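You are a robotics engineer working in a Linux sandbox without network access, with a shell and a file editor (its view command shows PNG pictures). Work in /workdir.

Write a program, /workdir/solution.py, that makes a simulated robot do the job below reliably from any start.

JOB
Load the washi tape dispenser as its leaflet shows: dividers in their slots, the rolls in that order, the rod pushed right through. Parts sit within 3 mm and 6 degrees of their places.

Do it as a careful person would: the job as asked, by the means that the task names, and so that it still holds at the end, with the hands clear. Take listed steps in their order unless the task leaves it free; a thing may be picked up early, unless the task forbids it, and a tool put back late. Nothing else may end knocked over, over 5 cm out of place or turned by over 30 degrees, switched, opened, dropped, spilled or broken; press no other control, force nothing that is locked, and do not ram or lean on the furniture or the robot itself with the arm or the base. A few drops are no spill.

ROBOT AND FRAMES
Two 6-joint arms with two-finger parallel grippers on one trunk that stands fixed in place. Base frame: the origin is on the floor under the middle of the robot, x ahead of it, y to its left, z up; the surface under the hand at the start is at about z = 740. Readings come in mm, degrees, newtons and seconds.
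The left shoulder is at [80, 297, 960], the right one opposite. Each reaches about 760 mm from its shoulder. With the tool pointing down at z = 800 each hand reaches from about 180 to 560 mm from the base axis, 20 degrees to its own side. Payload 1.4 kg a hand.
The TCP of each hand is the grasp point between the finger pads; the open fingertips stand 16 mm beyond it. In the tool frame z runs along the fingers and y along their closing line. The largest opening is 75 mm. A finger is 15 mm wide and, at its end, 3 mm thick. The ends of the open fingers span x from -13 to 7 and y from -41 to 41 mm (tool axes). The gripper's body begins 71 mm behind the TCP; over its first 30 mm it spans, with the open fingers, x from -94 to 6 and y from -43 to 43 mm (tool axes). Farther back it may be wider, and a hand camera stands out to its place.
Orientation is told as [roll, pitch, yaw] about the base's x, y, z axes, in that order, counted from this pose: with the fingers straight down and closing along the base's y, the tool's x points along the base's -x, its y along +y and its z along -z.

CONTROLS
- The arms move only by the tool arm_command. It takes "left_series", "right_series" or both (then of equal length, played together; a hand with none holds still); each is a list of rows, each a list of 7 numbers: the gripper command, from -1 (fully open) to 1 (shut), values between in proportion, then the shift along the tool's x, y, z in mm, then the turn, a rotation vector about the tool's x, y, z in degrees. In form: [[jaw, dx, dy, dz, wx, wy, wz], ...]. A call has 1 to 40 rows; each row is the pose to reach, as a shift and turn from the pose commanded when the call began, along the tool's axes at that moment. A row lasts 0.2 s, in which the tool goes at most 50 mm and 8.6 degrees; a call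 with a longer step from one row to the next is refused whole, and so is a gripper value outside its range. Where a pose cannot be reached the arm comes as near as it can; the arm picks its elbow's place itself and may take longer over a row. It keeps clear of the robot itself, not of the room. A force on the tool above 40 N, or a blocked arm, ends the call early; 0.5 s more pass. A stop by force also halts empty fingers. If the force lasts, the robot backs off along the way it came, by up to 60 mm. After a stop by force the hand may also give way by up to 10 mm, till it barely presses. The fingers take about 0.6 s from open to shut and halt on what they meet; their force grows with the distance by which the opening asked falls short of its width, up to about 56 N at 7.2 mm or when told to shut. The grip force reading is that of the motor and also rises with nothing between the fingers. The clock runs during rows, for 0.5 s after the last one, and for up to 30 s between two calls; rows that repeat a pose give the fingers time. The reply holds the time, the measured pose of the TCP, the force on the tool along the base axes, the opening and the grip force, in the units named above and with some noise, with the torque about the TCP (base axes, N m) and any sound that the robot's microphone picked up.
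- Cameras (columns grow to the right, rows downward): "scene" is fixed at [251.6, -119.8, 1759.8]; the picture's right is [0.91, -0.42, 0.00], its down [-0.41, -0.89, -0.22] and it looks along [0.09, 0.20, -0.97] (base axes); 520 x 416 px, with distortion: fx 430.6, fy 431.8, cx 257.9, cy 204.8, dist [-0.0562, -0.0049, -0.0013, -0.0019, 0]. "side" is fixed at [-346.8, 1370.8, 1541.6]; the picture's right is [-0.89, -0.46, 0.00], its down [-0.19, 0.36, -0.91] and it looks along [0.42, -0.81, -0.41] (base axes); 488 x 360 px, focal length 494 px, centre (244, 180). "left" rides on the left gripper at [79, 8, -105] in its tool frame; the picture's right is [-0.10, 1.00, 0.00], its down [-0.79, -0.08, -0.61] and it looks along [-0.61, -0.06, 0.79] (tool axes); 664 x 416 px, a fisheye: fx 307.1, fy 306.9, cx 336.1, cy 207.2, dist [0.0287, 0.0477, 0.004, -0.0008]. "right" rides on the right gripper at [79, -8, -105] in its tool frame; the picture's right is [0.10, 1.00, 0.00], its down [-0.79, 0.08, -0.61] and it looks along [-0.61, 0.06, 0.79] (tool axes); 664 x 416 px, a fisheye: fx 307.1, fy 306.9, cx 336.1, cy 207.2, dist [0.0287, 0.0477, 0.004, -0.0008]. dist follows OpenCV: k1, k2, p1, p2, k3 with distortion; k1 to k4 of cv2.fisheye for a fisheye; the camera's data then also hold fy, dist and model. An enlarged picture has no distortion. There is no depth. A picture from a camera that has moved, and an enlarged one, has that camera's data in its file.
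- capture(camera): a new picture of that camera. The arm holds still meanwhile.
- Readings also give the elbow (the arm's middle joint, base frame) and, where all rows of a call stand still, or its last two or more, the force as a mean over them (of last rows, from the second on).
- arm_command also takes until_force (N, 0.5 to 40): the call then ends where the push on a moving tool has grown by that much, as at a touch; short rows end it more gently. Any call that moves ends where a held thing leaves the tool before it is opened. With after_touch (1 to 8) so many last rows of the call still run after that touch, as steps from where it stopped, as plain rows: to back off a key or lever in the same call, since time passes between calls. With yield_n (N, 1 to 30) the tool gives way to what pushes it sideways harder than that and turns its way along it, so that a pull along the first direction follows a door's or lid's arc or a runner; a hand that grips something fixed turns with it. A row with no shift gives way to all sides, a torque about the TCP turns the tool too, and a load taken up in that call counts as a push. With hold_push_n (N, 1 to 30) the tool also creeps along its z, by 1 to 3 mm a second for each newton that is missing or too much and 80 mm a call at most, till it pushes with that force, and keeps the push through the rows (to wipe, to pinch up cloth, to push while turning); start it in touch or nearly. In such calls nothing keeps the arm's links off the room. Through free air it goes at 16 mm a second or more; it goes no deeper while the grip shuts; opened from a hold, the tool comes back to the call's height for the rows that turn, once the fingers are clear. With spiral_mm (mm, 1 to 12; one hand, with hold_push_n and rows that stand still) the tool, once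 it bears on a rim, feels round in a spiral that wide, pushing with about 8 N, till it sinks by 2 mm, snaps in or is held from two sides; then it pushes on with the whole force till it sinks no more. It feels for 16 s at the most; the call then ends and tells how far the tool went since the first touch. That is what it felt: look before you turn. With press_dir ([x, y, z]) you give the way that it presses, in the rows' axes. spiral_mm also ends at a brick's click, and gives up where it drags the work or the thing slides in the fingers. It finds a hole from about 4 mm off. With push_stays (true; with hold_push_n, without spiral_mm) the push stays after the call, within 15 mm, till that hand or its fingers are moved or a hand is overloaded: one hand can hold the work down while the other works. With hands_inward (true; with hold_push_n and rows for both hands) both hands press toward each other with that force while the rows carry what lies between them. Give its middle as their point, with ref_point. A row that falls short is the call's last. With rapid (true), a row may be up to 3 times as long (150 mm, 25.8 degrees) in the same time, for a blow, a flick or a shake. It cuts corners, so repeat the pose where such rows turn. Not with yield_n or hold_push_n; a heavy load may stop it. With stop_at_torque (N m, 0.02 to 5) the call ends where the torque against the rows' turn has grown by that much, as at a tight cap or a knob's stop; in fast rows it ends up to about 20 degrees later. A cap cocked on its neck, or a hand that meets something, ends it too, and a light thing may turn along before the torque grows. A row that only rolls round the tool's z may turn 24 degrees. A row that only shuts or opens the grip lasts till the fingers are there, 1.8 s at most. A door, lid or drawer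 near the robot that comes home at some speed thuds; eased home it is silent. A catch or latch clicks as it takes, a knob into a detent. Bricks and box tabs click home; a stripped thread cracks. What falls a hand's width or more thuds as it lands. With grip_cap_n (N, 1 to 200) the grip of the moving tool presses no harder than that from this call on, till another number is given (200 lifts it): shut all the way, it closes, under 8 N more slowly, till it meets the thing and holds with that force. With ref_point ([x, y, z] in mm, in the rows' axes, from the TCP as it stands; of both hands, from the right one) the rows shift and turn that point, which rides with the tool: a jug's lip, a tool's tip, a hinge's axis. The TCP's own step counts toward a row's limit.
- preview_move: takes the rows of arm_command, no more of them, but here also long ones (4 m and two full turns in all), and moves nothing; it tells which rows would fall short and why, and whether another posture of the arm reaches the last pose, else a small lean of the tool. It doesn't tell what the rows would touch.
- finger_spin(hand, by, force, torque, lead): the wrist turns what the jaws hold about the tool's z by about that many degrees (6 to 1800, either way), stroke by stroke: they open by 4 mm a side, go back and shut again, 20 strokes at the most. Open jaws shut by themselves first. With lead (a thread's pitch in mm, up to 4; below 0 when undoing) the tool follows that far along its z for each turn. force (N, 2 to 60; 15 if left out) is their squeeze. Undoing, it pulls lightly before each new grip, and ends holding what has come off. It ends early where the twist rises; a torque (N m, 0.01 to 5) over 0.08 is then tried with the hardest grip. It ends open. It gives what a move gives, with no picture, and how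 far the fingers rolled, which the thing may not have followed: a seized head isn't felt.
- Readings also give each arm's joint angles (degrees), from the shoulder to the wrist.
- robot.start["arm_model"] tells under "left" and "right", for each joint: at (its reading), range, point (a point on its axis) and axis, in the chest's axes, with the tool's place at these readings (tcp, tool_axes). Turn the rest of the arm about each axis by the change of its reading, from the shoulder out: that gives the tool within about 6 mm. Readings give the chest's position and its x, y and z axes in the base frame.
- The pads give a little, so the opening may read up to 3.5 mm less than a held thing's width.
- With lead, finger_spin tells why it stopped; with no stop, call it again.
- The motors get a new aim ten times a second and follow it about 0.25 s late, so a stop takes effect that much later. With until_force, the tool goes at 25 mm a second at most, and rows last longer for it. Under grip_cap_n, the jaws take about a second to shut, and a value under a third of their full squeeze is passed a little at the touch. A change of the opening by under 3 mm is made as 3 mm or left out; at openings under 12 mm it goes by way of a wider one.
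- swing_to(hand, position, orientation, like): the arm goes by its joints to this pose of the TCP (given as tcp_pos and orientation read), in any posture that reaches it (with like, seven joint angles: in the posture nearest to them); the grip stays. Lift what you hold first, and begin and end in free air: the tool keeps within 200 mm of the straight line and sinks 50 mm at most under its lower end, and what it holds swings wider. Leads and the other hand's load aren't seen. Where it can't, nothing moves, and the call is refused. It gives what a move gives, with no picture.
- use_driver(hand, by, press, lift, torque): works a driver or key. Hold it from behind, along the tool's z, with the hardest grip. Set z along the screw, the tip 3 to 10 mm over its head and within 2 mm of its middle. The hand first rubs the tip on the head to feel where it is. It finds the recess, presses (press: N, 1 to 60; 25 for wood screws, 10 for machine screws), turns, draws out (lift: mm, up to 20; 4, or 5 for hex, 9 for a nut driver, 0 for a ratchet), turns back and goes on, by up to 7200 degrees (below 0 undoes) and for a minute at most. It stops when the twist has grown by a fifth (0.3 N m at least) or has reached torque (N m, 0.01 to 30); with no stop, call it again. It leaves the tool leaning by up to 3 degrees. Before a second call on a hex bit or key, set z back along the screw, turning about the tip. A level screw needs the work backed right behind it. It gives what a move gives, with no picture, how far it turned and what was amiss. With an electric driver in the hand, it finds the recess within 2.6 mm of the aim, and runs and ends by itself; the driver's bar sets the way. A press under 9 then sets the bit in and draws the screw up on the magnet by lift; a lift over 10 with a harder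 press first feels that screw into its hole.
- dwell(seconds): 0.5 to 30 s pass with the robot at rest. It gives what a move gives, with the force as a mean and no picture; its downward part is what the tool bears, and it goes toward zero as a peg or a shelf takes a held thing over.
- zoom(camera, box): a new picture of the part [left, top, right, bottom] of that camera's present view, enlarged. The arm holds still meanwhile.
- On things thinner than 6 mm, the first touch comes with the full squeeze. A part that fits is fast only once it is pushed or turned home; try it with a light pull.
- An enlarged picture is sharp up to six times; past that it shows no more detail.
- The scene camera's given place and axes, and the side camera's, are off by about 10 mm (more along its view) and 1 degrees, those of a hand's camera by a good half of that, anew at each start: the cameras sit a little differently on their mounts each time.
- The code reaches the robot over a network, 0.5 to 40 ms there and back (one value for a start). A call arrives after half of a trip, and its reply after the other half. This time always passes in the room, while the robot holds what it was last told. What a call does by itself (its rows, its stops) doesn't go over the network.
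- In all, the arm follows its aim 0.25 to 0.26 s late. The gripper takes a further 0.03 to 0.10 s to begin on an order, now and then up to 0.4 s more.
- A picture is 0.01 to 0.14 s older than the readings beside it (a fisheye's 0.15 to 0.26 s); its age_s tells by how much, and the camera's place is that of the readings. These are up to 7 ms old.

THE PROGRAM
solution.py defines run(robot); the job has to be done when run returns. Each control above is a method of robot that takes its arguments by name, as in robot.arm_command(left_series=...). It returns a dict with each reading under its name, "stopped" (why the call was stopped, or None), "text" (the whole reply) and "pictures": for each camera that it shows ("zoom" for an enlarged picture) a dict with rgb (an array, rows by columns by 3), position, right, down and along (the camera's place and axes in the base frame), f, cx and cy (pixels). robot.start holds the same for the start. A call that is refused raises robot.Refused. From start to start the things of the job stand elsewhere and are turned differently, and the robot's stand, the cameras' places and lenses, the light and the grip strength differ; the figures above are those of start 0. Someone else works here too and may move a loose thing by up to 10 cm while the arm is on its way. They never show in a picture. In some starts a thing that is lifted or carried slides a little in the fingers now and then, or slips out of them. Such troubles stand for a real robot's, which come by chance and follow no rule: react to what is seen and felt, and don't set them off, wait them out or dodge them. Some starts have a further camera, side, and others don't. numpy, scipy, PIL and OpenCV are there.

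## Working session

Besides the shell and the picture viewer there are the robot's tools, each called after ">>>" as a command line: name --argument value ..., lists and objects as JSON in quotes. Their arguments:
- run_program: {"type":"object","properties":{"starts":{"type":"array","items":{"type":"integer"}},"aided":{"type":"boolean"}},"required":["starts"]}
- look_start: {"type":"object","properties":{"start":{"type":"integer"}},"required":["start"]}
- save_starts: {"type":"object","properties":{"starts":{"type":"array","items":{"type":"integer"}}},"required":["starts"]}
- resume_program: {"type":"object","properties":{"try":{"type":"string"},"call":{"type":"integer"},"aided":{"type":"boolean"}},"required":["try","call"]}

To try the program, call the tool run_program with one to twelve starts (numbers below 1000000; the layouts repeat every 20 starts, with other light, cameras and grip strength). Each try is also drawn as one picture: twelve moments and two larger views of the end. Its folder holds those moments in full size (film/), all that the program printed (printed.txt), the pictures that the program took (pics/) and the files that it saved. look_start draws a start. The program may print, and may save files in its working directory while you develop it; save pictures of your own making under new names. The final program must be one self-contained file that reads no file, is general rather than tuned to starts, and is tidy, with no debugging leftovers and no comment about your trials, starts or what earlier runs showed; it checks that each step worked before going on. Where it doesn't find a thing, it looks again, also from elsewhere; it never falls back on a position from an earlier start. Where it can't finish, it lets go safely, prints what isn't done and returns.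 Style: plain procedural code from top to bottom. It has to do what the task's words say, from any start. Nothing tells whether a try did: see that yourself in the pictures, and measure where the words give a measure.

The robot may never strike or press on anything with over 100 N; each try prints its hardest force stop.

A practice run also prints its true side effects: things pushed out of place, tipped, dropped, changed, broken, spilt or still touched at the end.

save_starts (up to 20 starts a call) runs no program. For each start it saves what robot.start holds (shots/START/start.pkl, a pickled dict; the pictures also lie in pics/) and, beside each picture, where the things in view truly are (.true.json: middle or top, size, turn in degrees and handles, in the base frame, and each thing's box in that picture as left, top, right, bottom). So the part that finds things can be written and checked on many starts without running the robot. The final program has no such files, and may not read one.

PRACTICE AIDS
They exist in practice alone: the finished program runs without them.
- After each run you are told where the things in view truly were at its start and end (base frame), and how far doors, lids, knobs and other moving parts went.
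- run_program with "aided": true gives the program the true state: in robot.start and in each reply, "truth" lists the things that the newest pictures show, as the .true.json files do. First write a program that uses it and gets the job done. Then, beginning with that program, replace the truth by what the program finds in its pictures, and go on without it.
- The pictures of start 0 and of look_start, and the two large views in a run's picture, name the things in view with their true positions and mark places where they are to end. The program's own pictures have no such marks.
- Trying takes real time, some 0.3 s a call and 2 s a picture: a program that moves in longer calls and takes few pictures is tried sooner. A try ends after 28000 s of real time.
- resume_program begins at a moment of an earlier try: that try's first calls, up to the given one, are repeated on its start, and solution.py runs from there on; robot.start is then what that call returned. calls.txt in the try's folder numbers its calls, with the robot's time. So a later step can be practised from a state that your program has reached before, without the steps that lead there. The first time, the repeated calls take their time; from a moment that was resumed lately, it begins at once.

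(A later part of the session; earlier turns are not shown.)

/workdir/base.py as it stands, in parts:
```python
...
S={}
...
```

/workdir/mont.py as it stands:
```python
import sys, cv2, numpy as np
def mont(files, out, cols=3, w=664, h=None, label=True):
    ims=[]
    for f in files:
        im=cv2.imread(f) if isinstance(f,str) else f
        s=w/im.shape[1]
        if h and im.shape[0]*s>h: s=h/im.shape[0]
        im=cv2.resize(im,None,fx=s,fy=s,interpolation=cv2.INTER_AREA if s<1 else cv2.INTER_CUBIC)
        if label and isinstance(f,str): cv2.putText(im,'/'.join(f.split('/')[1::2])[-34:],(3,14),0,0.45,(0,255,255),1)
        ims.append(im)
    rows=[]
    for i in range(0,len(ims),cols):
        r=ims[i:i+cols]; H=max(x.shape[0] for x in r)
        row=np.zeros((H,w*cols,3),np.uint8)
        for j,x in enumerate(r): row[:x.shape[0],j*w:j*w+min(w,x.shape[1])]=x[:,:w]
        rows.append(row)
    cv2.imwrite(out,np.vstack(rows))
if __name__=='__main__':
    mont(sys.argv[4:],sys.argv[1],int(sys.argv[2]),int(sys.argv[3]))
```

View /workdir/v/a.png

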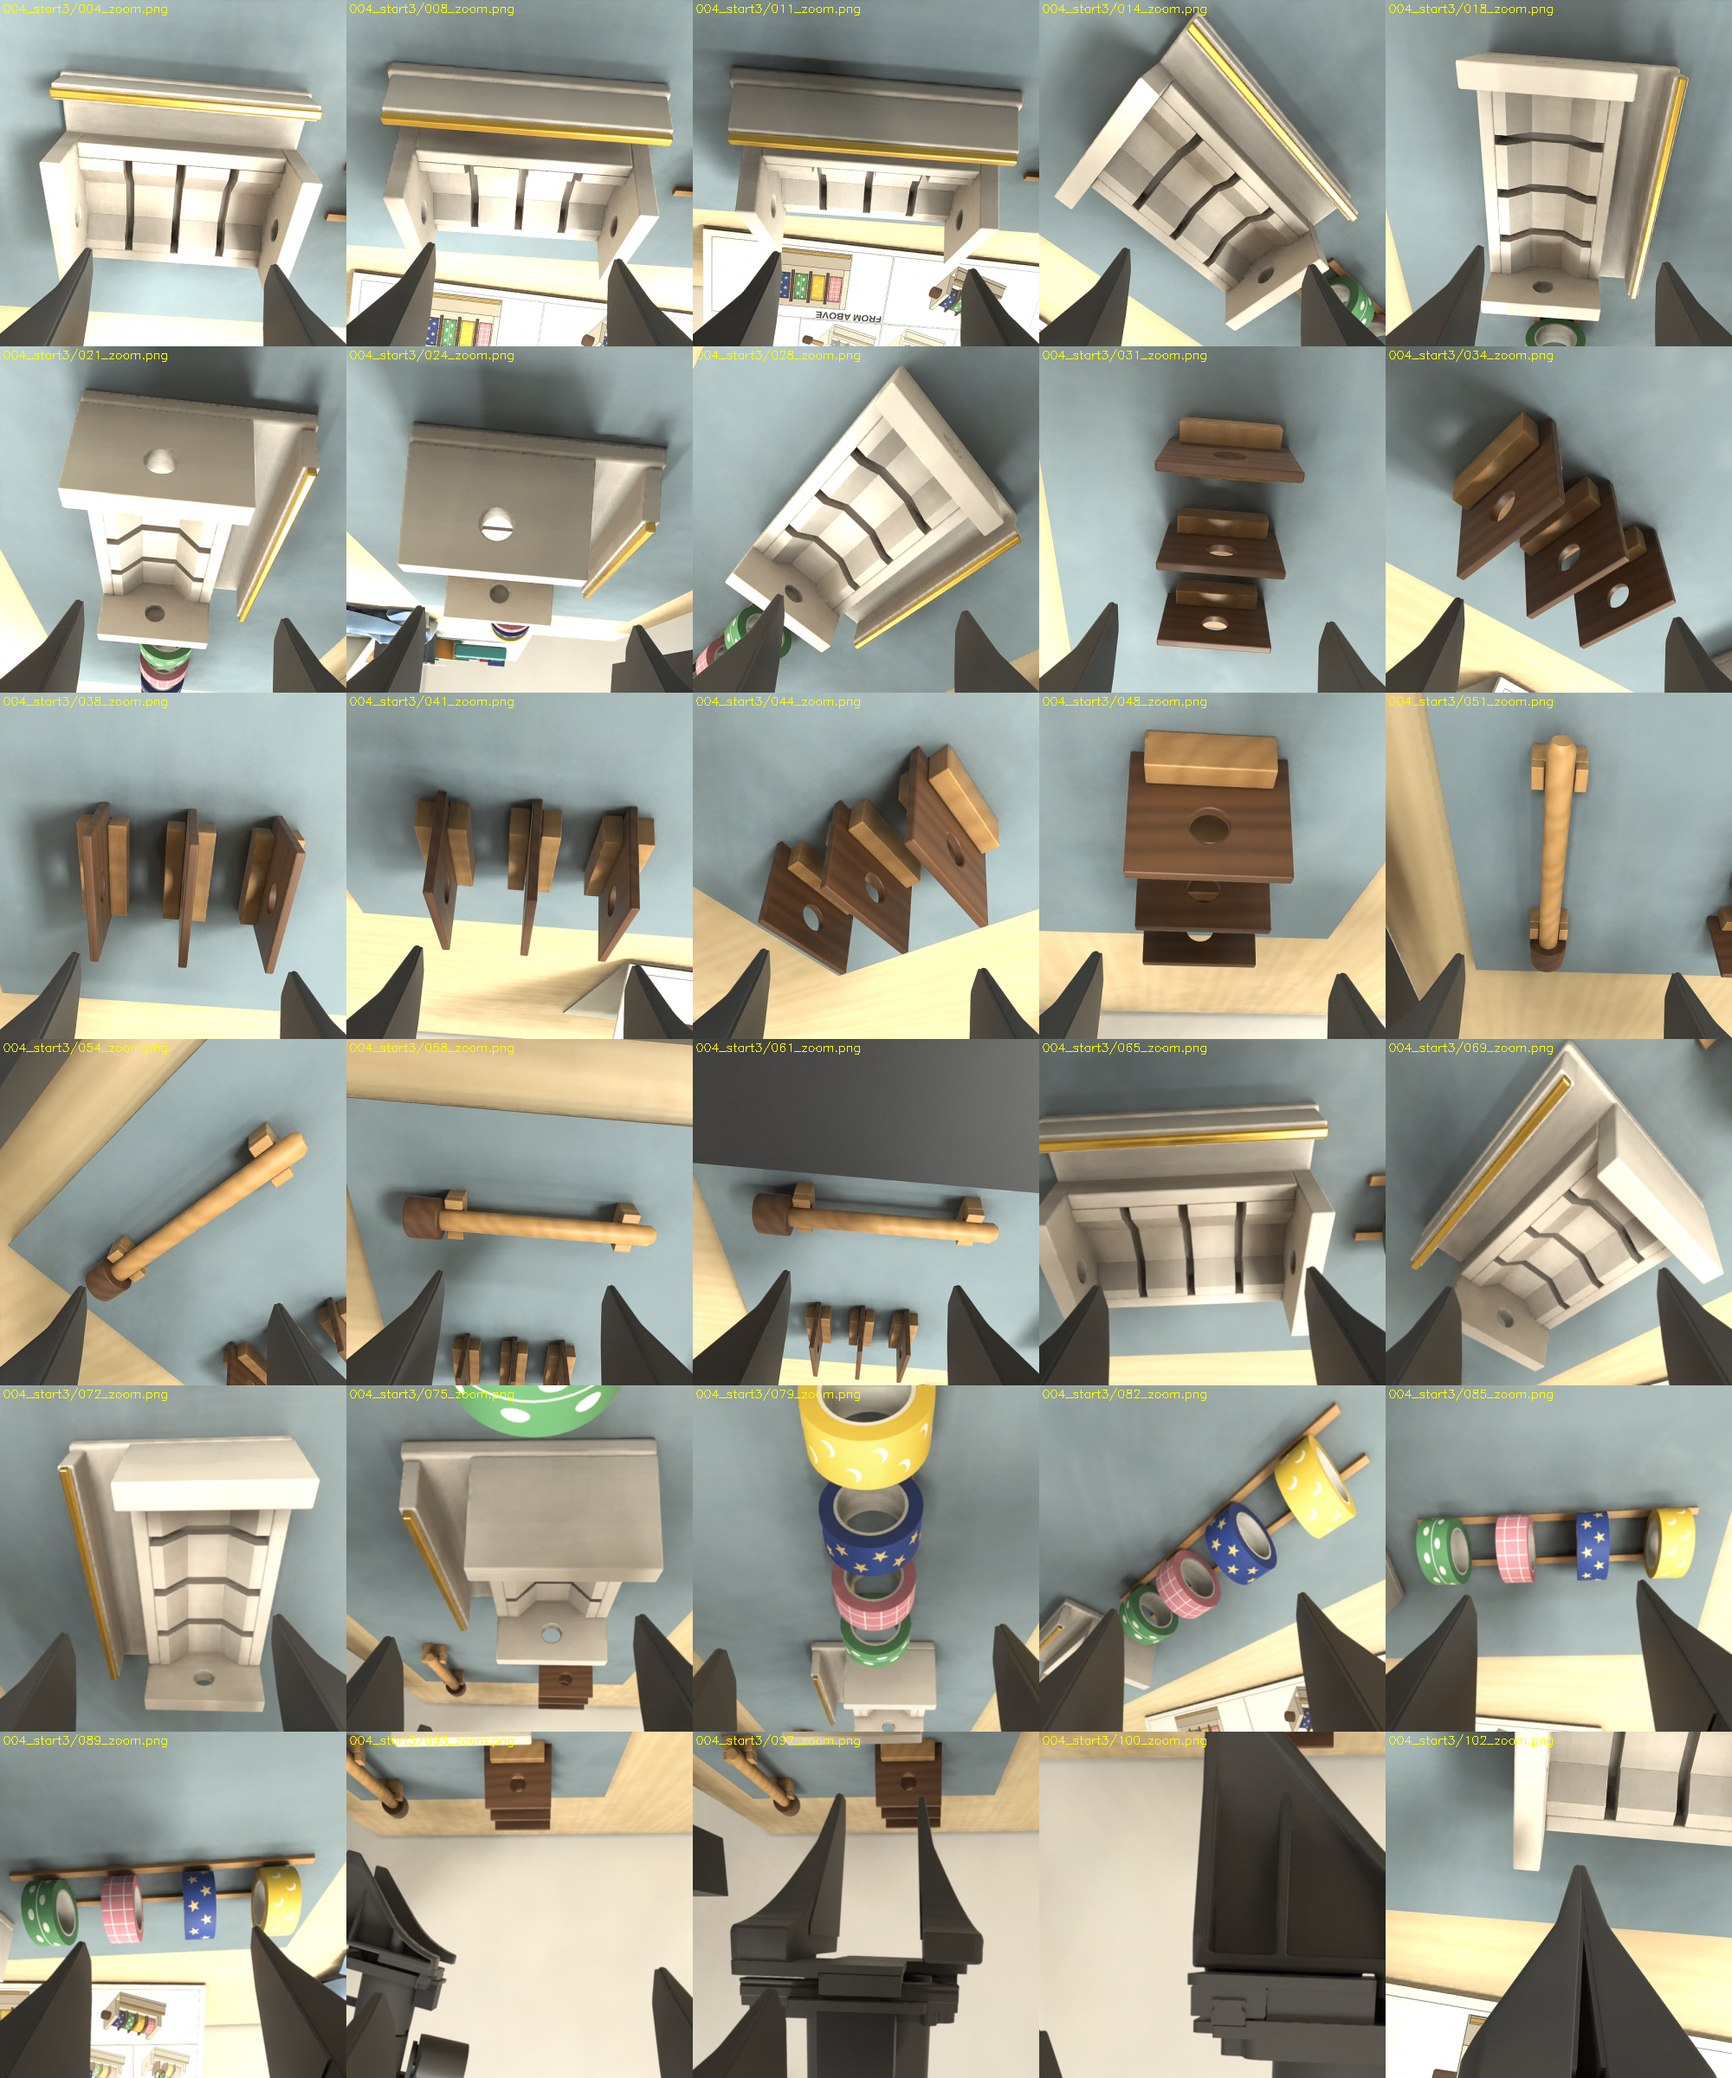

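```bash
cd /workdir; cat > grid.py <<'EOF'
import cv2, numpy as np, sys
def grid(f,box=None,s=1.5,step=50,gamma=1.0):
    im=cv2.imread(f) if isinstance(f,str) else f
    x0,y0,x1,y1=box or (0,0,im.shape[1],im.shape[0])
    im=cv2.resize(im[y0:y1,x0:x1],None,fx=s,fy=s,interpolation=cv2.INTER_CUBIC)
    im=(255*(im/255.)**gamma).astype(np.uint8)
    for x in range((x0//step+1)*step,x1,step):
        for y in range((y0//step+1)*step,y1,step):
            cv2.drawMarker(im,(int((x-x0+.5)*s),int((y-y0+.5)*s)),(255,0,255),cv2.MARKER_CROSS,5,1)
        cv2.putText(im,str(x),(int((x-x0)*s)-12,12),0,0.4,(0,0,255),1)
    for y in range((y0//step+1)*step,y1,step): cv2.putText(im,str(y),(0,int((y-y0)*s)+4),0,0.4,(0,0,255),1)
    return im
EOF
python3 -c "
from grid import *
im=cv2.imread('runs/002_start0/pics/008_zoom.png')
k=664/644
src=np.float32([[827-644,1420-1288],[1138-644,1487-1288],[1101-644,1739-1288],[769-644,1676-1288]])*k
dst=np.float32([[-65,-50],[65,-50],[65,50],[-65,50]])*6+[600,350]
H=cv2.getPerspectiveTransform(src,dst.astype(np.float32))
o=cv2.warpPerspective(im,H,(1050,700),flags=cv2.INTER_CUBIC)
cv2.imwrite('v/plan.png',o)
g=cv2.cvtColor(o,cv2.COLOR_BGR2GRAY).astype(float)
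from scipy.signal import find_peaks
def pk(v,c): 
    p,_=find_peaks(-cv2.GaussianBlur(v[None],(0,0),1)[0],prominence=8); return np.round((p-c)/6,1)
def ed(v,c): 
    p,_=find_peaks(abs(np.gradient(cv2.GaussianBlur(v[None],(0,0),1)[0])),height=3,prominence=2); return np.round((p-c)/6,1)
print('row x=41 edges',ed(g[350+6*40:350+6*41].mean(0),600))
print('row x=45 lines',pk(g[350+6*45:350+6*46].mean(0),600))
print('row x=25 edges',ed(g[350+6*30:350+6*31].mean(0),600))
print('row knob',ed(g[350+6*14:350+6*15].mean(0),600))
for y in (-75,-60,-26.5,0,13): print('col',y,'lines',pk(g[:,int(600+6*y)-2:int(600+6*y)+3].mean(1),350),'edges',ed(g[:,int(600+6*y)-2:int(600+6*y)+3].mean(1),350))
a=grid('runs/004_start3/pics/018_zoom.png',(130,60,560,664),1.6,gamma=2); b=grid('runs/004_start3/pics/024_zoom.png',(60,110,664,600),1.6,gamma=1.3)
from mont import mont
c=np.zeros((1000+700,a.shape[1]+b.shape[1],3),np.uint8); c[:a.shape[0],:a.shape[1]]=a; c[:b.shape[0],a.shape[1]:]=b; c[800:1500,-1050:]=o; c[:a.shape[0],:a.shape[1]]=a
cv2.imwrite('v/a.png',c[:1500])
"
```

```text
row x=41 edges [-65.5 -64.5 -55.7 -54.8 -31.7 -30.7 -27.5 -26.3  -3.   -2.    2.2  25.5
  26.7  30.8  54.2  55.   64.   65. ]
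row x=45 lines [-65.  -55.2  54.5  64.3]
row x=25 edges [-65.5 -64.7 -55.7 -54.7 -53.5 -33.2 -31.7 -30.7 -26.5 -25.  -24.  -15.3
 -14.3  -5.5  -4.5  -3.    2.3   3.5   4.3  23.3  24.3  25.7  30.8  32.2
  33.2  37.5  38.7  46.   47.   52.   52.8  54.2  55.   64.   65. ]
row knob [-85.7 -66.7 -65.8 -64.8 -55.7 -54.7 -53.5 -33.  -31.3 -26.7 -25.  -24.
 -15.3 -14.3  -5.3  -4.5  -2.7   1.8   3.3   4.3  23.5  24.5  26.   30.5
  32.2  33.2  37.5  38.7  46.   47.2  52.   53.   54.   55.   64.   65. ]
col -75 lines [-55.2   3.2  25.5] edges [-55.5 -54.7   2.3  26.3]
col -60 lines [-55.2 -49.3 -47.3 -43.5 -41.8 -22.   49.8] edges [-55.5 -54.7 -50.2 -48.7 -47.7 -46.8 -43.8 -43.  -42.2 -41.5 -22.3 -21.5
  49.5  50.3]
col -26.5 lines [-55.2 -49.3 -47.3 -43.5 -41.8 -21.8  -7.8   4.    8.2  20.2  24.3  36.2
  50. ] edges [-55.7 -54.7 -50.2 -48.7 -47.8 -46.8 -43.8 -43.  -42.3 -41.5 -22.3 -21.5
 -14.5  -8.3  -7.5   3.7   4.5   7.7   8.7  19.7  20.5  23.8  24.7  35.7
  36.7  42.2  49.7  50.5]
col 0 lines [-55.2 -49.3 -47.3 -43.5 -41.8 -21.8 -13.7  42.2  50. ] edges [-55.7 -54.7 -50.2 -48.7 -47.7 -46.8 -43.8 -43.  -42.2 -41.3 -22.3 -21.3
 -14.3  41.8  42.8  49.7  50.5]
col 13 lines [-55.2 -49.3 -47.3 -43.5 -41.8 -21.8  -8.7  14.   37.2  50.2] edges [-55.5 -54.7 -50.2 -48.7 -47.7 -46.8 -44.  -43.  -42.3 -41.5 -22.3 -21.3
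  -9.2  -8.2  -5.8  36.8  37.7  49.7  50.5]
```

View /workdir/v/a.png

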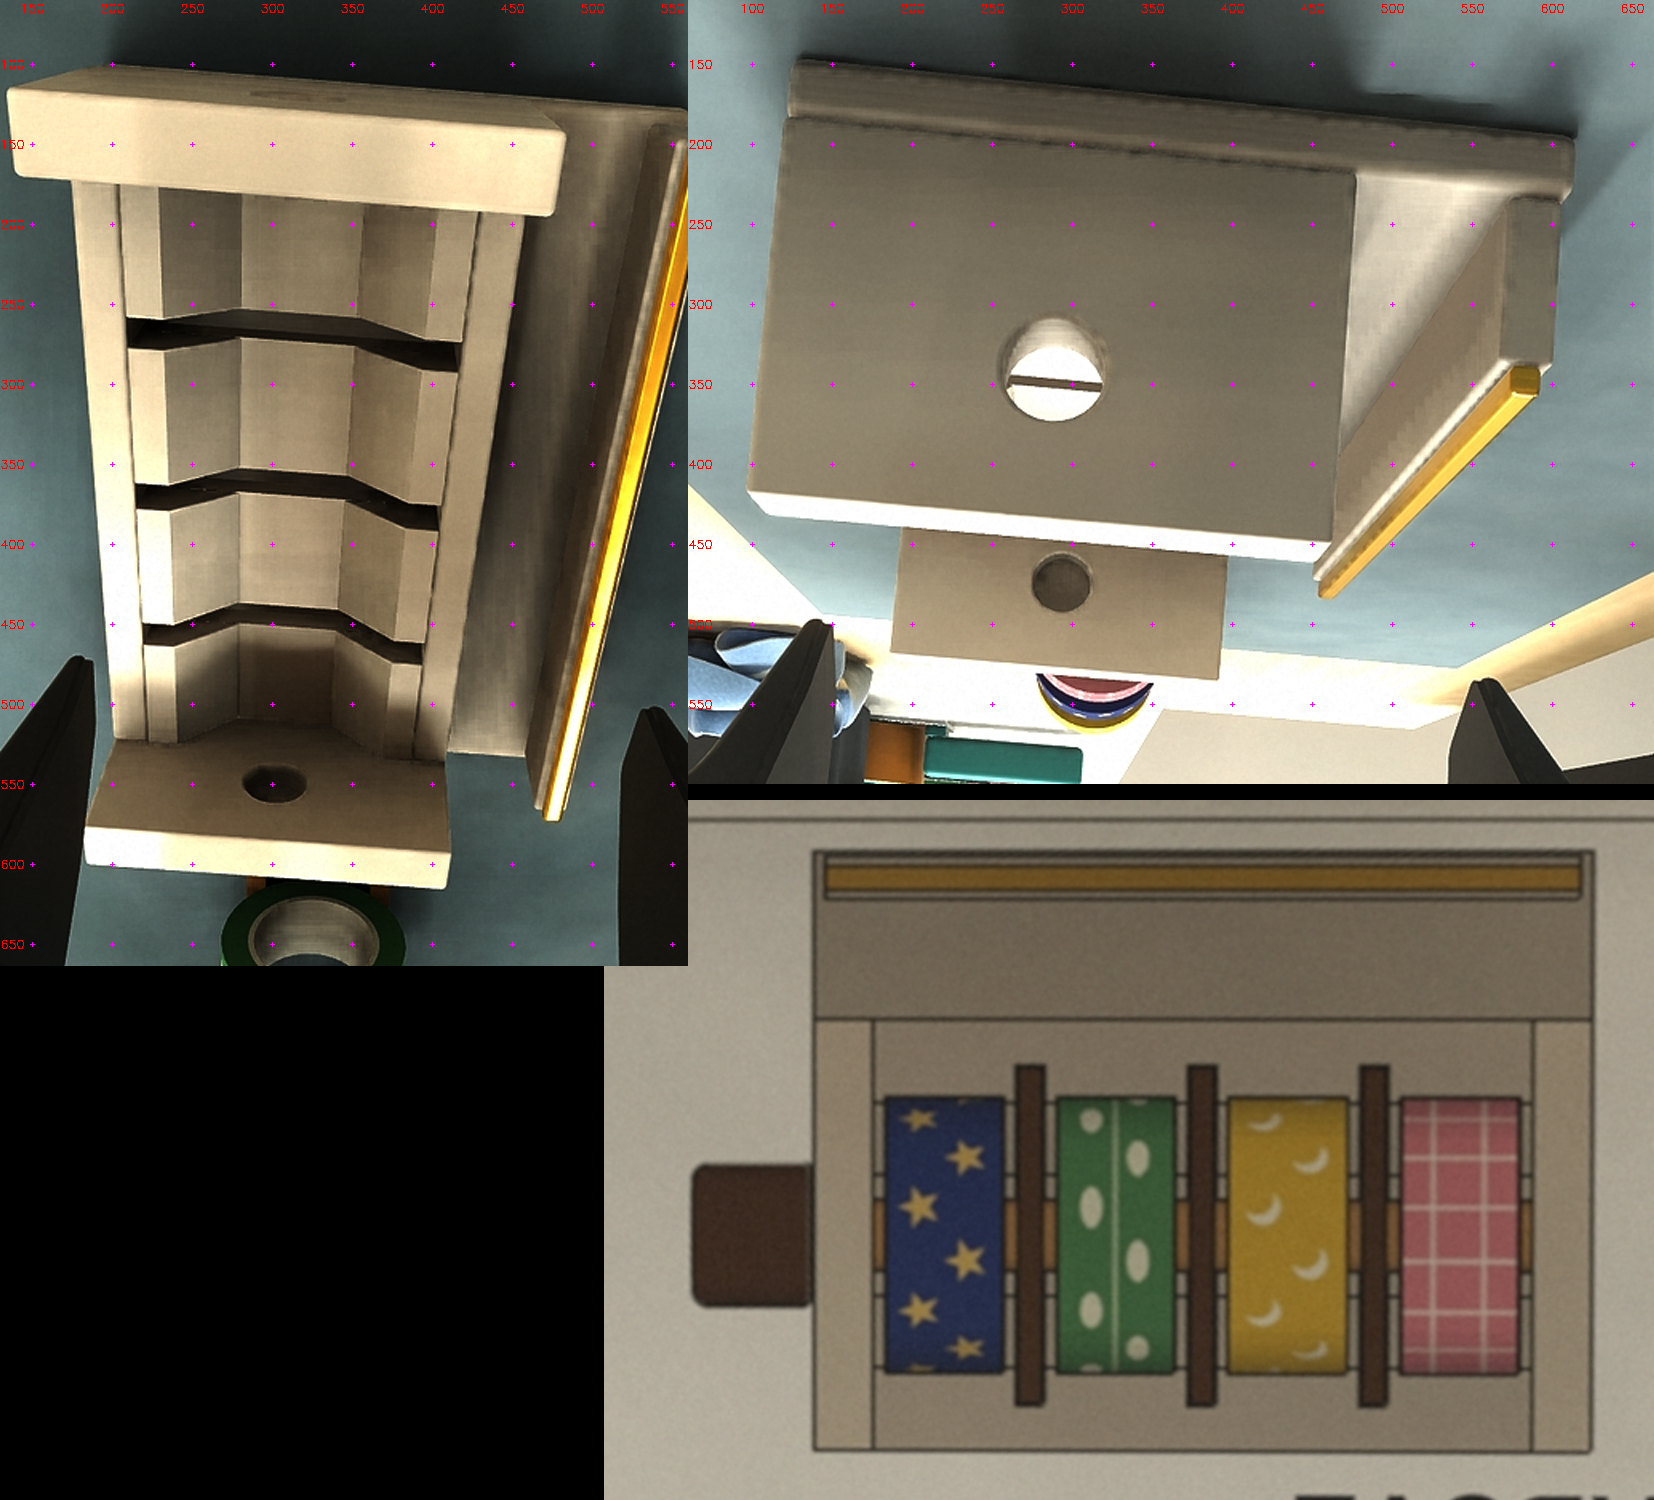

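```bash
cd /workdir; cat > vis0.py <<'EOF'
import numpy as np, cv2, json
from scipy.spatial.transform import Rotation as Rot
from scipy.spatial import ConvexHull
def rot(w): return Rot.from_rotvec(w,degrees=True).as_matrix()
def frame(p=(0,0,0),R=np.eye(3)):
    T=np.eye(4); T[:3,:3]=R; T[:3,3]=p; return T
inv=np.linalg.inv
def apply(T,P): return np.asarray(P,float)@T[:3,:3].T+T[:3,3]
def load(f):
    d=json.load(open(f[:-4]+'.json')); d={k:(np.array(v) if isinstance(v,list) else v) for k,v in d.items()}
    d['rgb']=cv2.imread(f)[:,:,::-1].copy(); return d
def cam(pic):
    return frame(pic['position'],Rot.from_matrix(np.stack([pic['right'],pic['down'],pic['along']],1)).as_matrix())
def project(pic,X):
    x=X[...,:2]/np.maximum(X[...,2:],1e-3)
    return x*pic['f']+[pic['cx'],pic['cy']]
def solid(V,shrink=.35):
    eq=np.unique(np.round(ConvexHull(np.array(V,float)).equations,4),axis=0); eq[:,3]+=shrink; return eq
def corners(x,y,z): return [(a,b,c) for a in x for b in y for c in z]
def hidden(eq,C,P):
    a=eq[:,:3]@C+eq[:,3]; b=(P-C)@eq[:,:3].T
    with np.errstate(all='ignore'): t=-a/b
    t0=np.where(b<0,t,0).max(1); t1=np.where(b>0,t,1).min(1)
    return (t0<t1)&(t0<1)
def peaks(img,uv,nrm,reach):
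    s=np.arange(-reach-1,reach+2,dtype=np.float32); prof=0
    tg=nrm[:,::-1]*[1,-1]
    for k in (-2,0,2):
        q=(uv[:,None]+s[None,:,None]*nrm[:,None]+k*tg[:,None]).astype(np.float32)
        prof=prof+cv2.remap(img,q[...,0],q[...,1],cv2.INTER_LINEAR,borderMode=cv2.BORDER_REPLICATE)/3
    g=np.linalg.norm(prof[:,2:]-prof[:,:-2],axis=2)/2
    m=g[:,1:-1]; pk=(m>g[:,:-2])&(m>=g[:,2:])&(m>1.5)
    off=s[2:-2]+np.clip((g[:,2:]-g[:,:-2])/(2*(2*m-g[:,2:]-g[:,:-2])+1e-6),-.5,.5)
    return off,np.where(pk,m,0)
EOF
cat > calib.py <<'EOF'
from vis0 import *
import sys
from scipy.optimize import least_squares
class B:
    def __init__(s): s.P=[];s.T=[];s.S=[]
    def line(s,a,b,n=8):
        a,b=np.array(a,float),np.array(b,float); t=(np.arange(n)+.5)/n*.9+.05
        s.P.append(a+t[:,None]*(b-a)); s.T.append(np.tile((b-a)/np.linalg.norm(b-a),(n,1)))
    def box(s,x,y,z,n=8,bottom=True,sol=True):
        for a in x:
            for b in y: s.line((a,b,z[0]),(a,b,z[1]),n)
        for c in (z if bottom else z[1:]):
            for a in x: s.line((a,y[0],c),(a,y[1],c),n)
            for b in y: s.line((x[0],b,c),(x[1],b,c),n)
        if sol: s.S.append(corners(x,y,z))
    def ring(s,c,r,n=24):
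        a=np.arange(n)*2*np.pi/n
        s.P.append(np.array(c)+r*np.stack([np.cos(a),0*a,np.sin(a)],1)); s.T.append(np.stack([-np.sin(a),0*a,np.cos(a)],1))
    def cyl(s,c,r,y,C,n=12,sol=True):
        d=(C-c)[[0,2]]; L=np.linalg.norm(d); a0=np.arctan2(d[1],d[0])
        for a in (a0+np.arccos(r/L),a0-np.arccos(r/L)):
            s.line((c[0]+r*np.cos(a),y[0],c[2]+r*np.sin(a)),(c[0]+r*np.cos(a),y[1],c[2]+r*np.sin(a)),n)
        if sol: s.S.append([(c[0]+r*np.cos(a),b,c[2]+r*np.sin(a)) for a in np.arange(24)*np.pi/12 for b in y])
    def done(s): return np.vstack(s.P),np.vstack(s.T),s.S
def disp(p,C):
    b=B(); g=type('g',(),p)
    b.box((-64,36),(-65,65),(0,g.base))
    for s in(-1,1):
        b.box((-g.wx,g.wx),sorted((s*g.wi,s*g.wo)),(g.base,g.top),bottom=False)
        b.line((s*g.wx,-g.wi,g.h1),(s*g.wx,g.wi,g.h1),16)
        for y0,y1 in [(-g.wi,-g.pitch-g.sw),(-g.pitch+g.sw,-g.sw),(g.sw,g.pitch-g.sw),(g.pitch+g.sw,g.wi)]:
            b.line((s*g.x1,y0,g.h1),(s*g.x1,y1,g.h1),5); b.line((s*g.x0,y0,g.h0),(s*g.x0,y1,g.h0),5)
            b.S.append([(s*x,y,z) for x,z in[(g.x0,0),(g.x0,g.h0),(g.x1,g.h1),(36,g.h1),(36,0)] for y in(y0,y1)])
            for y in(y0,y1):
                b.line((s*g.sl,y,g.h1),(s*g.x1,y,g.h1),3); b.line((s*g.x1,y,g.h1),(s*g.x0,y,g.h0),5); b.line((0,y,g.h0),(s*g.x0,y,g.h0),4)
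        for c in(-g.pitch,0,g.pitch): b.line((s*g.sl,c-1.5,g.h1),(s*g.sl,c+1.5,g.h1),3)
        b.S.append(corners((s*g.sl,s*36),(-55,55),(0,g.h1)))
    b.S.append(corners((-12,12),(-55,55),(0,g.h0)))
    b.ring((g.hx,-g.wo,g.hz),g.hr0); b.ring((g.hx,-g.wi,g.hz),g.hr1); b.ring((g.hx,g.wi,g.hz),g.hr2)
    b.box((g.c0,g.c1),(-g.cy,g.cy),(g.base,g.ch),bottom=False)
    b.box((g.b0,g.b1),(-g.cy,g.cy),(g.ch,g.bh),bottom=True)
    return b.done()
def run(build,p,free,files,O,rounds,prior=None,show=None):
    pics=[load(f) for f in files]
    for q in pics: q['img']=cv2.GaussianBlur(q['rgb'].astype(np.float32),(0,0),.8)
    Ts=[]
    for q in pics:
        T0=inv(cam(q))@frame(O); best=None
        gx=cv2.Sobel(q['img'],-1,1,0); gy=cv2.Sobel(q['img'],-1,0,1)
        E=[]
        for k in range(8):
            a=k*np.pi/8; n=np.linalg.norm(gx*np.cos(a)+gy*np.sin(a),axis=2)/8; t=np.linalg.norm(-gx*np.sin(a)+gy*np.cos(a),axis=2)/8
            e=np.clip((n-2*t)/5,0,1).astype(np.float32); e=cv2.GaussianBlur(cv2.dilate(e,np.ones((3,3))),(0,0),2)
            E.append(np.pad(cv2.resize(e,None,fx=.25,fy=.25,interpolation=cv2.INTER_AREA),60))
        C=inv(T0)[:3,3]; P,Tn,S=build(p,C); vis=~np.any([hidden(solid(s),C,P) for s in S],0); P,Tn=P[vis],Tn[vis]
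        for a in range(-8,9,2):
            for sc in(.92,.96,1,1.04,1.08):
                T=frame(T0[:3,3]*sc,rot(a*T0[:3,3]/np.linalg.norm(T0[:3,3]))@T0[:3,:3])
                uv=project(q,apply(T,P)); t=project(q,apply(T,P+Tn))-uv
                k=np.round((np.arctan2(t[:,1],t[:,0])+np.pi/2)/np.pi*8).astype(int)%8; I=np.round(uv/4).astype(int)+60
                acc=np.zeros((61,61))
                for (u,v),kk in zip(I,k):
                    if 30<=u<255 and 30<=v<255: acc+=E[kk][v-30:v+31,u-30:u+31]
                j=np.unravel_index(acc.argmax(),acc.shape)
                if best is None or acc.max()>best[0]:
                    T=T.copy(); T[:2,3]+=(np.array(j[::-1])-30)*4*T[2,3]/q['f']; best=(acc.max(),T)
        Ts.append(best[1])
    for reach,usefree in rounds:
        obs=[]
        for q,T in zip(pics,Ts):
            C=inv(T)[:3,3]; P,Tn,S=build(p,C); uv=project(q,apply(T,P)); t=project(q,apply(T,P+Tn*.1))-uv
            ok=~np.any([hidden(solid(s),C,P) for s in S],0)&(uv.min(1)>4)&(uv.max(1)<659)&(np.linalg.norm(t,axis=1)>.05)
            n=t[:,::-1]*[1,-1]/np.linalg.norm(t,axis=1)[:,None]
            off,m=peaks(q['img'],uv,n,reach+2); sc=np.minimum(m,25)**.7*np.exp(-.5*(off/(reach*.6))**2); j=sc.argmax(1); ii=np.arange(len(j))
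            q['all']=uv[ok]; ok&=(m[ii,j]>2)&(abs(off[ii,j])<reach)
            obs.append((ok,(uv+n*off[ii,j][:,None])[ok],n[ok],C))
        fr=free if usefree else []
        def res(x):
            pp=dict(p); pp.update({k:p[k]+v for k,v in zip(fr,x[6*len(Ts):])}); out=[]
            for i,(q,T,(ok,tg,n,C)) in enumerate(zip(pics,Ts,obs)):
                key=(i,tuple(x[6*len(Ts):]))
                if key not in cache: cache[key]=build(pp,C)[0][ok]
                out.append(((project(q,apply(T@frame(x[6*i:6*i+3],rot(x[6*i+3:6*i+6])),cache[key]))-tg)*n).sum(1))
            return np.concatenate(out+[x[6*len(Ts):]*.3])
        cache={}
        r=least_squares(res,np.zeros(6*len(Ts)+len(fr)),loss='cauchy',f_scale=max(.7,reach/5),max_nfev=6,diff_step=None)
        Ts=[T@frame(r.x[6*i:6*i+3],rot(r.x[6*i+3:6*i+6])) for i,T in enumerate(Ts)]
        for k,v in zip(fr,r.x[6*len(Ts):]): p[k]+=v
    print('med res',np.median(abs(r.fun)).round(2),{k:round(float(v),2) for k,v in p.items()})
    ims=[]
    for f,q,T in zip(files,pics,Ts):
        W=frame(O)@inv(T); c=cam(q); tcp=np.array([0,-.0,131.])
        print(f[-12:],'rot err',Rot.from_matrix(W[:3,:3]@c[:3,:3].T).as_rotvec(degrees=True).round(1),'cam err',(W[:3,3]-c[:3,3]).round(1),'tcp err',(apply(W,tcp)-apply(c,tcp)).round(1))
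        im=q['rgb'][:,:,::-1].copy()
        for u,v in q['all']: cv2.circle(im,(int(u*16),int(v*16)),20,(0,0,255),-1,shift=4)
        ims.append(im)
    return p,Ts,ims
if __name__=='__main__':
    from mont import mont
    p=dict(base=6,wx=36,wi=55,wo=65,top=56,h1=24,h0=12,x0=10,x1=22,sl=28.5,pitch=28.5,sw=2.4,hx=0,hz=35,hr0=7.5,hr1=7,hr2=7,c0=-63,c1=-56,cy=63,ch=34,b0=-61.3,b1=-57.5,bh=37)
    files=[f'runs/004_start3/pics/{i:03d}_zoom.png' for i in(4,8,11,14,18,21,24,28,65,69,72,75)]
    p,Ts,ims=run(disp,p,[k for k in p if k not in('wo','top')],files,[364,-84,748],[(14,0),(8,0),(16,1),(12,1),(8,1),(5,1),(4,1),(3,1)])
    mont([ims[i] for i in(0,1,3,4,6,9)],'v/a.png',3,600)
EOF
time python3 calib.py
```

```text
med res 0.31 {'base': 6.0, 'wx': 36.02, 'wi': 55.61, 'wo': 65.0, 'top': 56.0, 'h1': 25.96, 'h0': 14.07, 'x0': 10.23, 'x1': 22.18, 'sl': 28.62, 'pitch': 28.94, 'sw': 2.39, 'hx': 0.01, 'hz': 37.71, 'hr0': 5.89, 'hr1': 6.36, 'hr2': 6.43, 'c0': -63.15, 'c1': -56.48, 'cy': 63.11, 'ch': 34.01, 'b0': -61.13, 'b1': -58.4, 'bh': 34.07}
004_zoom.png rot err [-1.1 -2.5 -1.6] cam err [-8.2  2.9 -0. ] tcp err [-3.6 -1.3  3.4]
008_zoom.png rot err [-0.  -2.8 -1.8] cam err [-9.2  3.5 -2. ] tcp err [-6.3 -0.2  3.7]
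011_zoom.png rot err [ 0.6 -2.9 -1.7] cam err [-9.1  3.4 -3. ] tcp err [-7.6 -0.1  3.5]
014_zoom.png rot err [-0.7 -2.5 -1.4] cam err [-7.5 -0.3  1.9] tcp err [-1.8 -3.   3.8]
018_zoom.png rot err [-0.8 -2.4 -1.7] cam err [-3.5 -1.4  6.5] tcp err [ 3.1 -2.8  5.2]
021_zoom.png rot err [-1.4 -1.1 -1.7] cam err [-1.2 -7.5  5.6] tcp err [ 3.4 -8.6  2.7]
024_zoom.png rot err [-1.6 -0.2 -1.2] cam err [-0.7 -9.9  1.7] tcp err [  2.1 -10.   -2. ]
028_zoom.png rot err [-0.9 -1.8 -1.6] cam err [ 0.1 -2.6  8.7] tcp err [ 5.1 -2.5  5.8]
065_zoom.png rot err [0.1 3.7 3. ] cam err [17.6  8.  -3.6] tcp err [12.1 13.1 -9.6]
069_zoom.png rot err [0.1 4.2 2.2] cam err [10.8  1.7 -4.2] tcp err [ 8.4  4.5 -9.2]
072_zoom.png rot err [0.5 4.2 3.5] cam err [ 2.4  3.6 -9.4] tcp err [ 1.9  3.9 -9.7]
075_zoom.png rot err [-0.3  5.1  1.5] cam err [-1.   0.6 -3.5] tcp err [-0.1  0.3 -2.3]
real	0m31.473s
user	0m37.802s
sys	0m0.479s
```

View /workdir/v/a.png

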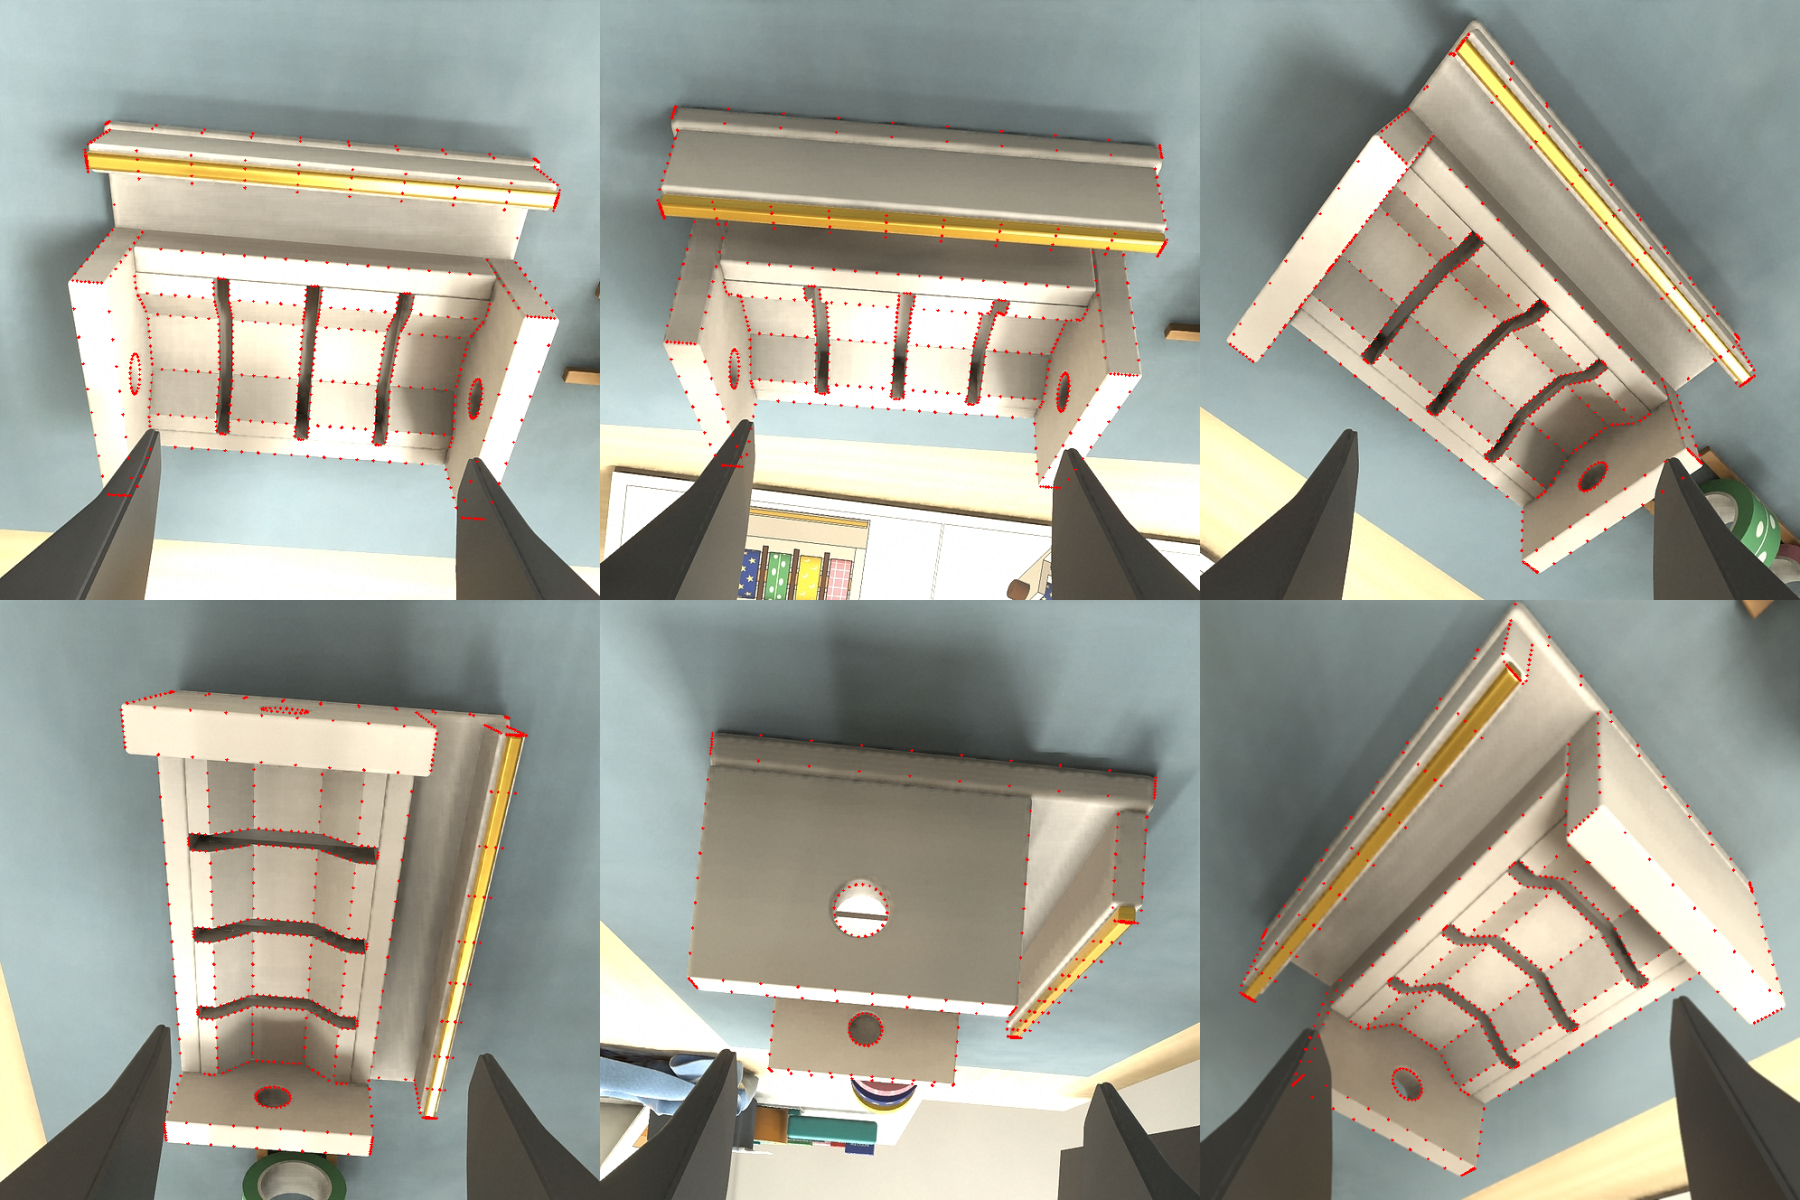

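```bash
cd /workdir; cat > calib2.py <<'EOF'
from calib import *
from mont import mont
F=lambda *a:[f'runs/004_start3/pics/{i:03d}_zoom.png' for i in a]
def divs(p,C):
    b=B(); g=type('g',(),p)
    for c in(-40,0,40):
        b.box((-g.w,g.w),(c-g.t,c+g.t),(0,g.h))
        for s in(-1,1):
            b.ring((0,c+s*g.t,g.hz),g.hr)
            b.box((-g.bx,g.bx),sorted((c+s*g.y0,c+s*g.y1)),(0,g.bh))
    return b.done()
def rod(p,C):
    b=B(); g=type('g',(),p); c=np.array([g.cx,0,g.cz])
    b.cyl(c,g.r,(g.k1,g.tip-3),C,30); b.cyl(c,g.kr,(g.k0+2,g.k1),C,8)
    b.ring(c+[0,g.k1,0],g.kr); b.ring(c+[0,g.k0+1,0],g.kr-.5); b.ring(c+[0,g.tip,0],g.tr,12); b.ring(c+[0,g.k1,0],g.r,12)
    for y in(g.ya,g.yb):
        b.box((-g.bx,g.bx),(y-g.by,y+g.by),(0,g.h0),4)
        for s in(-1,1): b.box(sorted((s*g.bi,s*g.bx)),(y-g.by,y+g.by),(g.h0,g.h1),4,bottom=False)
    return b.done()
def rolls(p,C):
    b=B(); g=type('g',(),p)
    for y in(-78,-26,26,78):
        c=np.array([0,y,23.]); b.cyl(c,g.R,(y-g.w,y+g.w),C,6)
        for s in(-1,1): b.ring(c+[0,s*g.w,0],g.R,40); b.ring(c+[0,s*g.w,0],g.r1)
    for s in(-1,1): b.box(sorted((s*g.x0,s*g.x1)),(-g.L,g.L),(0,g.h),20)
    return b.done()
R=[(14,0),(8,0),(16,1),(12,1),(8,1),(5,1),(4,1),(3,1)]
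p=dict(base=6,wx=36,wi=54.9,wo=64.8,top=56,h1=26,h0=14,x0=10,x1=22,sl=28.3,pitch=28.6,sw=2.3,hx=0,hz=37,hr0=7.3,hr1=6.3,hr2=6.3,c0=-63,c1=-56,cy=62.9,ch=30,b0=-61.2,b1=-57.8,bh=34)
p,Ts,ims=run(disp,p,[k for k in p if k not in('pitch','h1')],F(4,8,11,14,18,21,24,28,65,69,72,75),[364,-84,748],[(14,0),(8,0),(5,0),(5,1),(4,1),(3,1)])
p=dict(w=28,t=2,h=48,hz=29,hr=7.5,bx=22,y0=2.5,y1=10,bh=14)
p,Ts,i1=run(divs,p,[k for k in p if k not in()],F(31,34,38,41,44,48),[384,-344,748],R)
p=dict(cx=0,cz=18,r=6,kr=12,k0=-72.5,k1=-52.5,tip=72.5,tr=4,ya=-44,yb=58,bx=12,by=5,h0=12,bi=6.5,h1=20)
p,Ts,i2=run(rod,p,[k for k in p if k not in('k1','tip','cz')],F(51,54,58,61),[249,-341,748],R)
p=dict(R=23,w=10,r1=16,x0=14,x1=18,L=98,h=5)
p,Ts,i3=run(rolls,p,[k for k in p if k not in()],F(79,82,85,89),[354,118,748],R)
mont([i1[1],i1[3],i1[5],i2[0],i2[1],i2[2],i3[0],i3[1],i3[3]],'v/a.png',3,600)
EOF
time python3 calib2.py | grep -v "^0[0-2]\|^06[59]\|^07[25]"
```

```text
med res 0.31 {'base': 6.88, 'wx': 35.68, 'wi': 55.08, 'wo': 64.77, 'top': 55.75, 'h1': 26.0, 'h0': 14.17, 'x0': 10.14, 'x1': 21.98, 'sl': 28.36, 'pitch': 28.6, 'sw': 2.37, 'hx': 0.01, 'hz': 37.51, 'hr0': 6.3, 'hr1': 6.39, 'hr2': 6.4, 'c0': -62.66, 'c1': -55.83, 'cy': 62.55, 'ch': 29.9, 'b0': -61.08, 'b1': -57.43, 'bh': 33.98}
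med res 0.29 {'w': 27.77, 't': 1.85, 'h': 47.65, 'hz': 29.02, 'hr': 6.87, 'bx': 21.89, 'y0': 2.86, 'y1': 10.95, 'bh': 13.58}
031_zoom.png rot err [-1.2 -1.7 -1.7] cam err [-3.1 -3.1  8.8] tcp err [ 2.3 -5.3  6.9]
034_zoom.png rot err [-1.2 -0.4 -1.5] cam err [-5.9 -5.   3. ] tcp err [-3.1 -8.3  1.6]
038_zoom.png rot err [-1.5 -1.7 -1.6] cam err [-7.6  0.6  1.1] tcp err [-4.3 -4.2  3.5]
041_zoom.png rot err [-0.2 -1.2 -2. ] cam err [-8.3  1.1  0.4] tcp err [-7.3 -3.4  3.1]
044_zoom.png rot err [-0.9 -2.2 -1.8] cam err [-4.9  4.5 -0.4] tcp err [-5.   0.9  4.3]
048_zoom.png rot err [-1.8 -3.4 -1. ] cam err [ 0.3  6.3 -2. ] tcp err [0.4 5.  2.3]
med res 0.2 {'cx': 0.01, 'cz': 18.0, 'r': 5.93, 'kr': 11.68, 'k0': -72.3, 'k1': -52.5, 'tip': 72.5, 'tr': 3.92, 'ya': -45.04, 'yb': 56.61, 'bx': 11.87, 'by': 4.83, 'h0': 12.72, 'bi': 6.75, 'h1': 17.84}
051_zoom.png rot err [-2.2 -3.2 -1.3] cam err [-1.8  6.2 -2.8] tcp err [-0.6  3.5  1.9]
054_zoom.png rot err [-1.5 -2.2 -1.4] cam err [-5.9  3.1 -1. ] tcp err [-4.1 -0.8  3.2]
058_zoom.png rot err [-1.5 -1.4 -1.7] cam err [-5.9  0.4  1. ] tcp err [-3.2 -4.7  2.9]
061_zoom.png rot err [-1.1 -1.  -1.6] cam err [-5.7 -0.4  1.4] tcp err [-4.2 -4.7  3. ]
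med res 0.2 {'R': 23.0, 'w': 10.02, 'r1': 16.5, 'x0': 13.94, 'x1': 18.78, 'L': 102.92, 'h': 3.75}
079_zoom.png rot err [-2.1 15.9  3.1] cam err [ 27.7  -6.1 -10.8] tcp err [21.9 -8.4 -3. ]
082_zoom.png rot err [-1.9  3.8  2.2] cam err [ 9.  -1.8 -4.3] tcp err [ 7.6 -1.3 -6.5]
085_zoom.png rot err [-1.6  2.7  3.1] cam err [15.3  4.2 -4.2] tcp err [10.8  5.4 -7.6]
089_zoom.png rot err [-1.6  3.4  1.4] cam err [15.3  7.6 -0.8] tcp err [12.9  9.4 -7.8]
real	0m32.083s
user	0m42.235s
sys	0m0.432s
```

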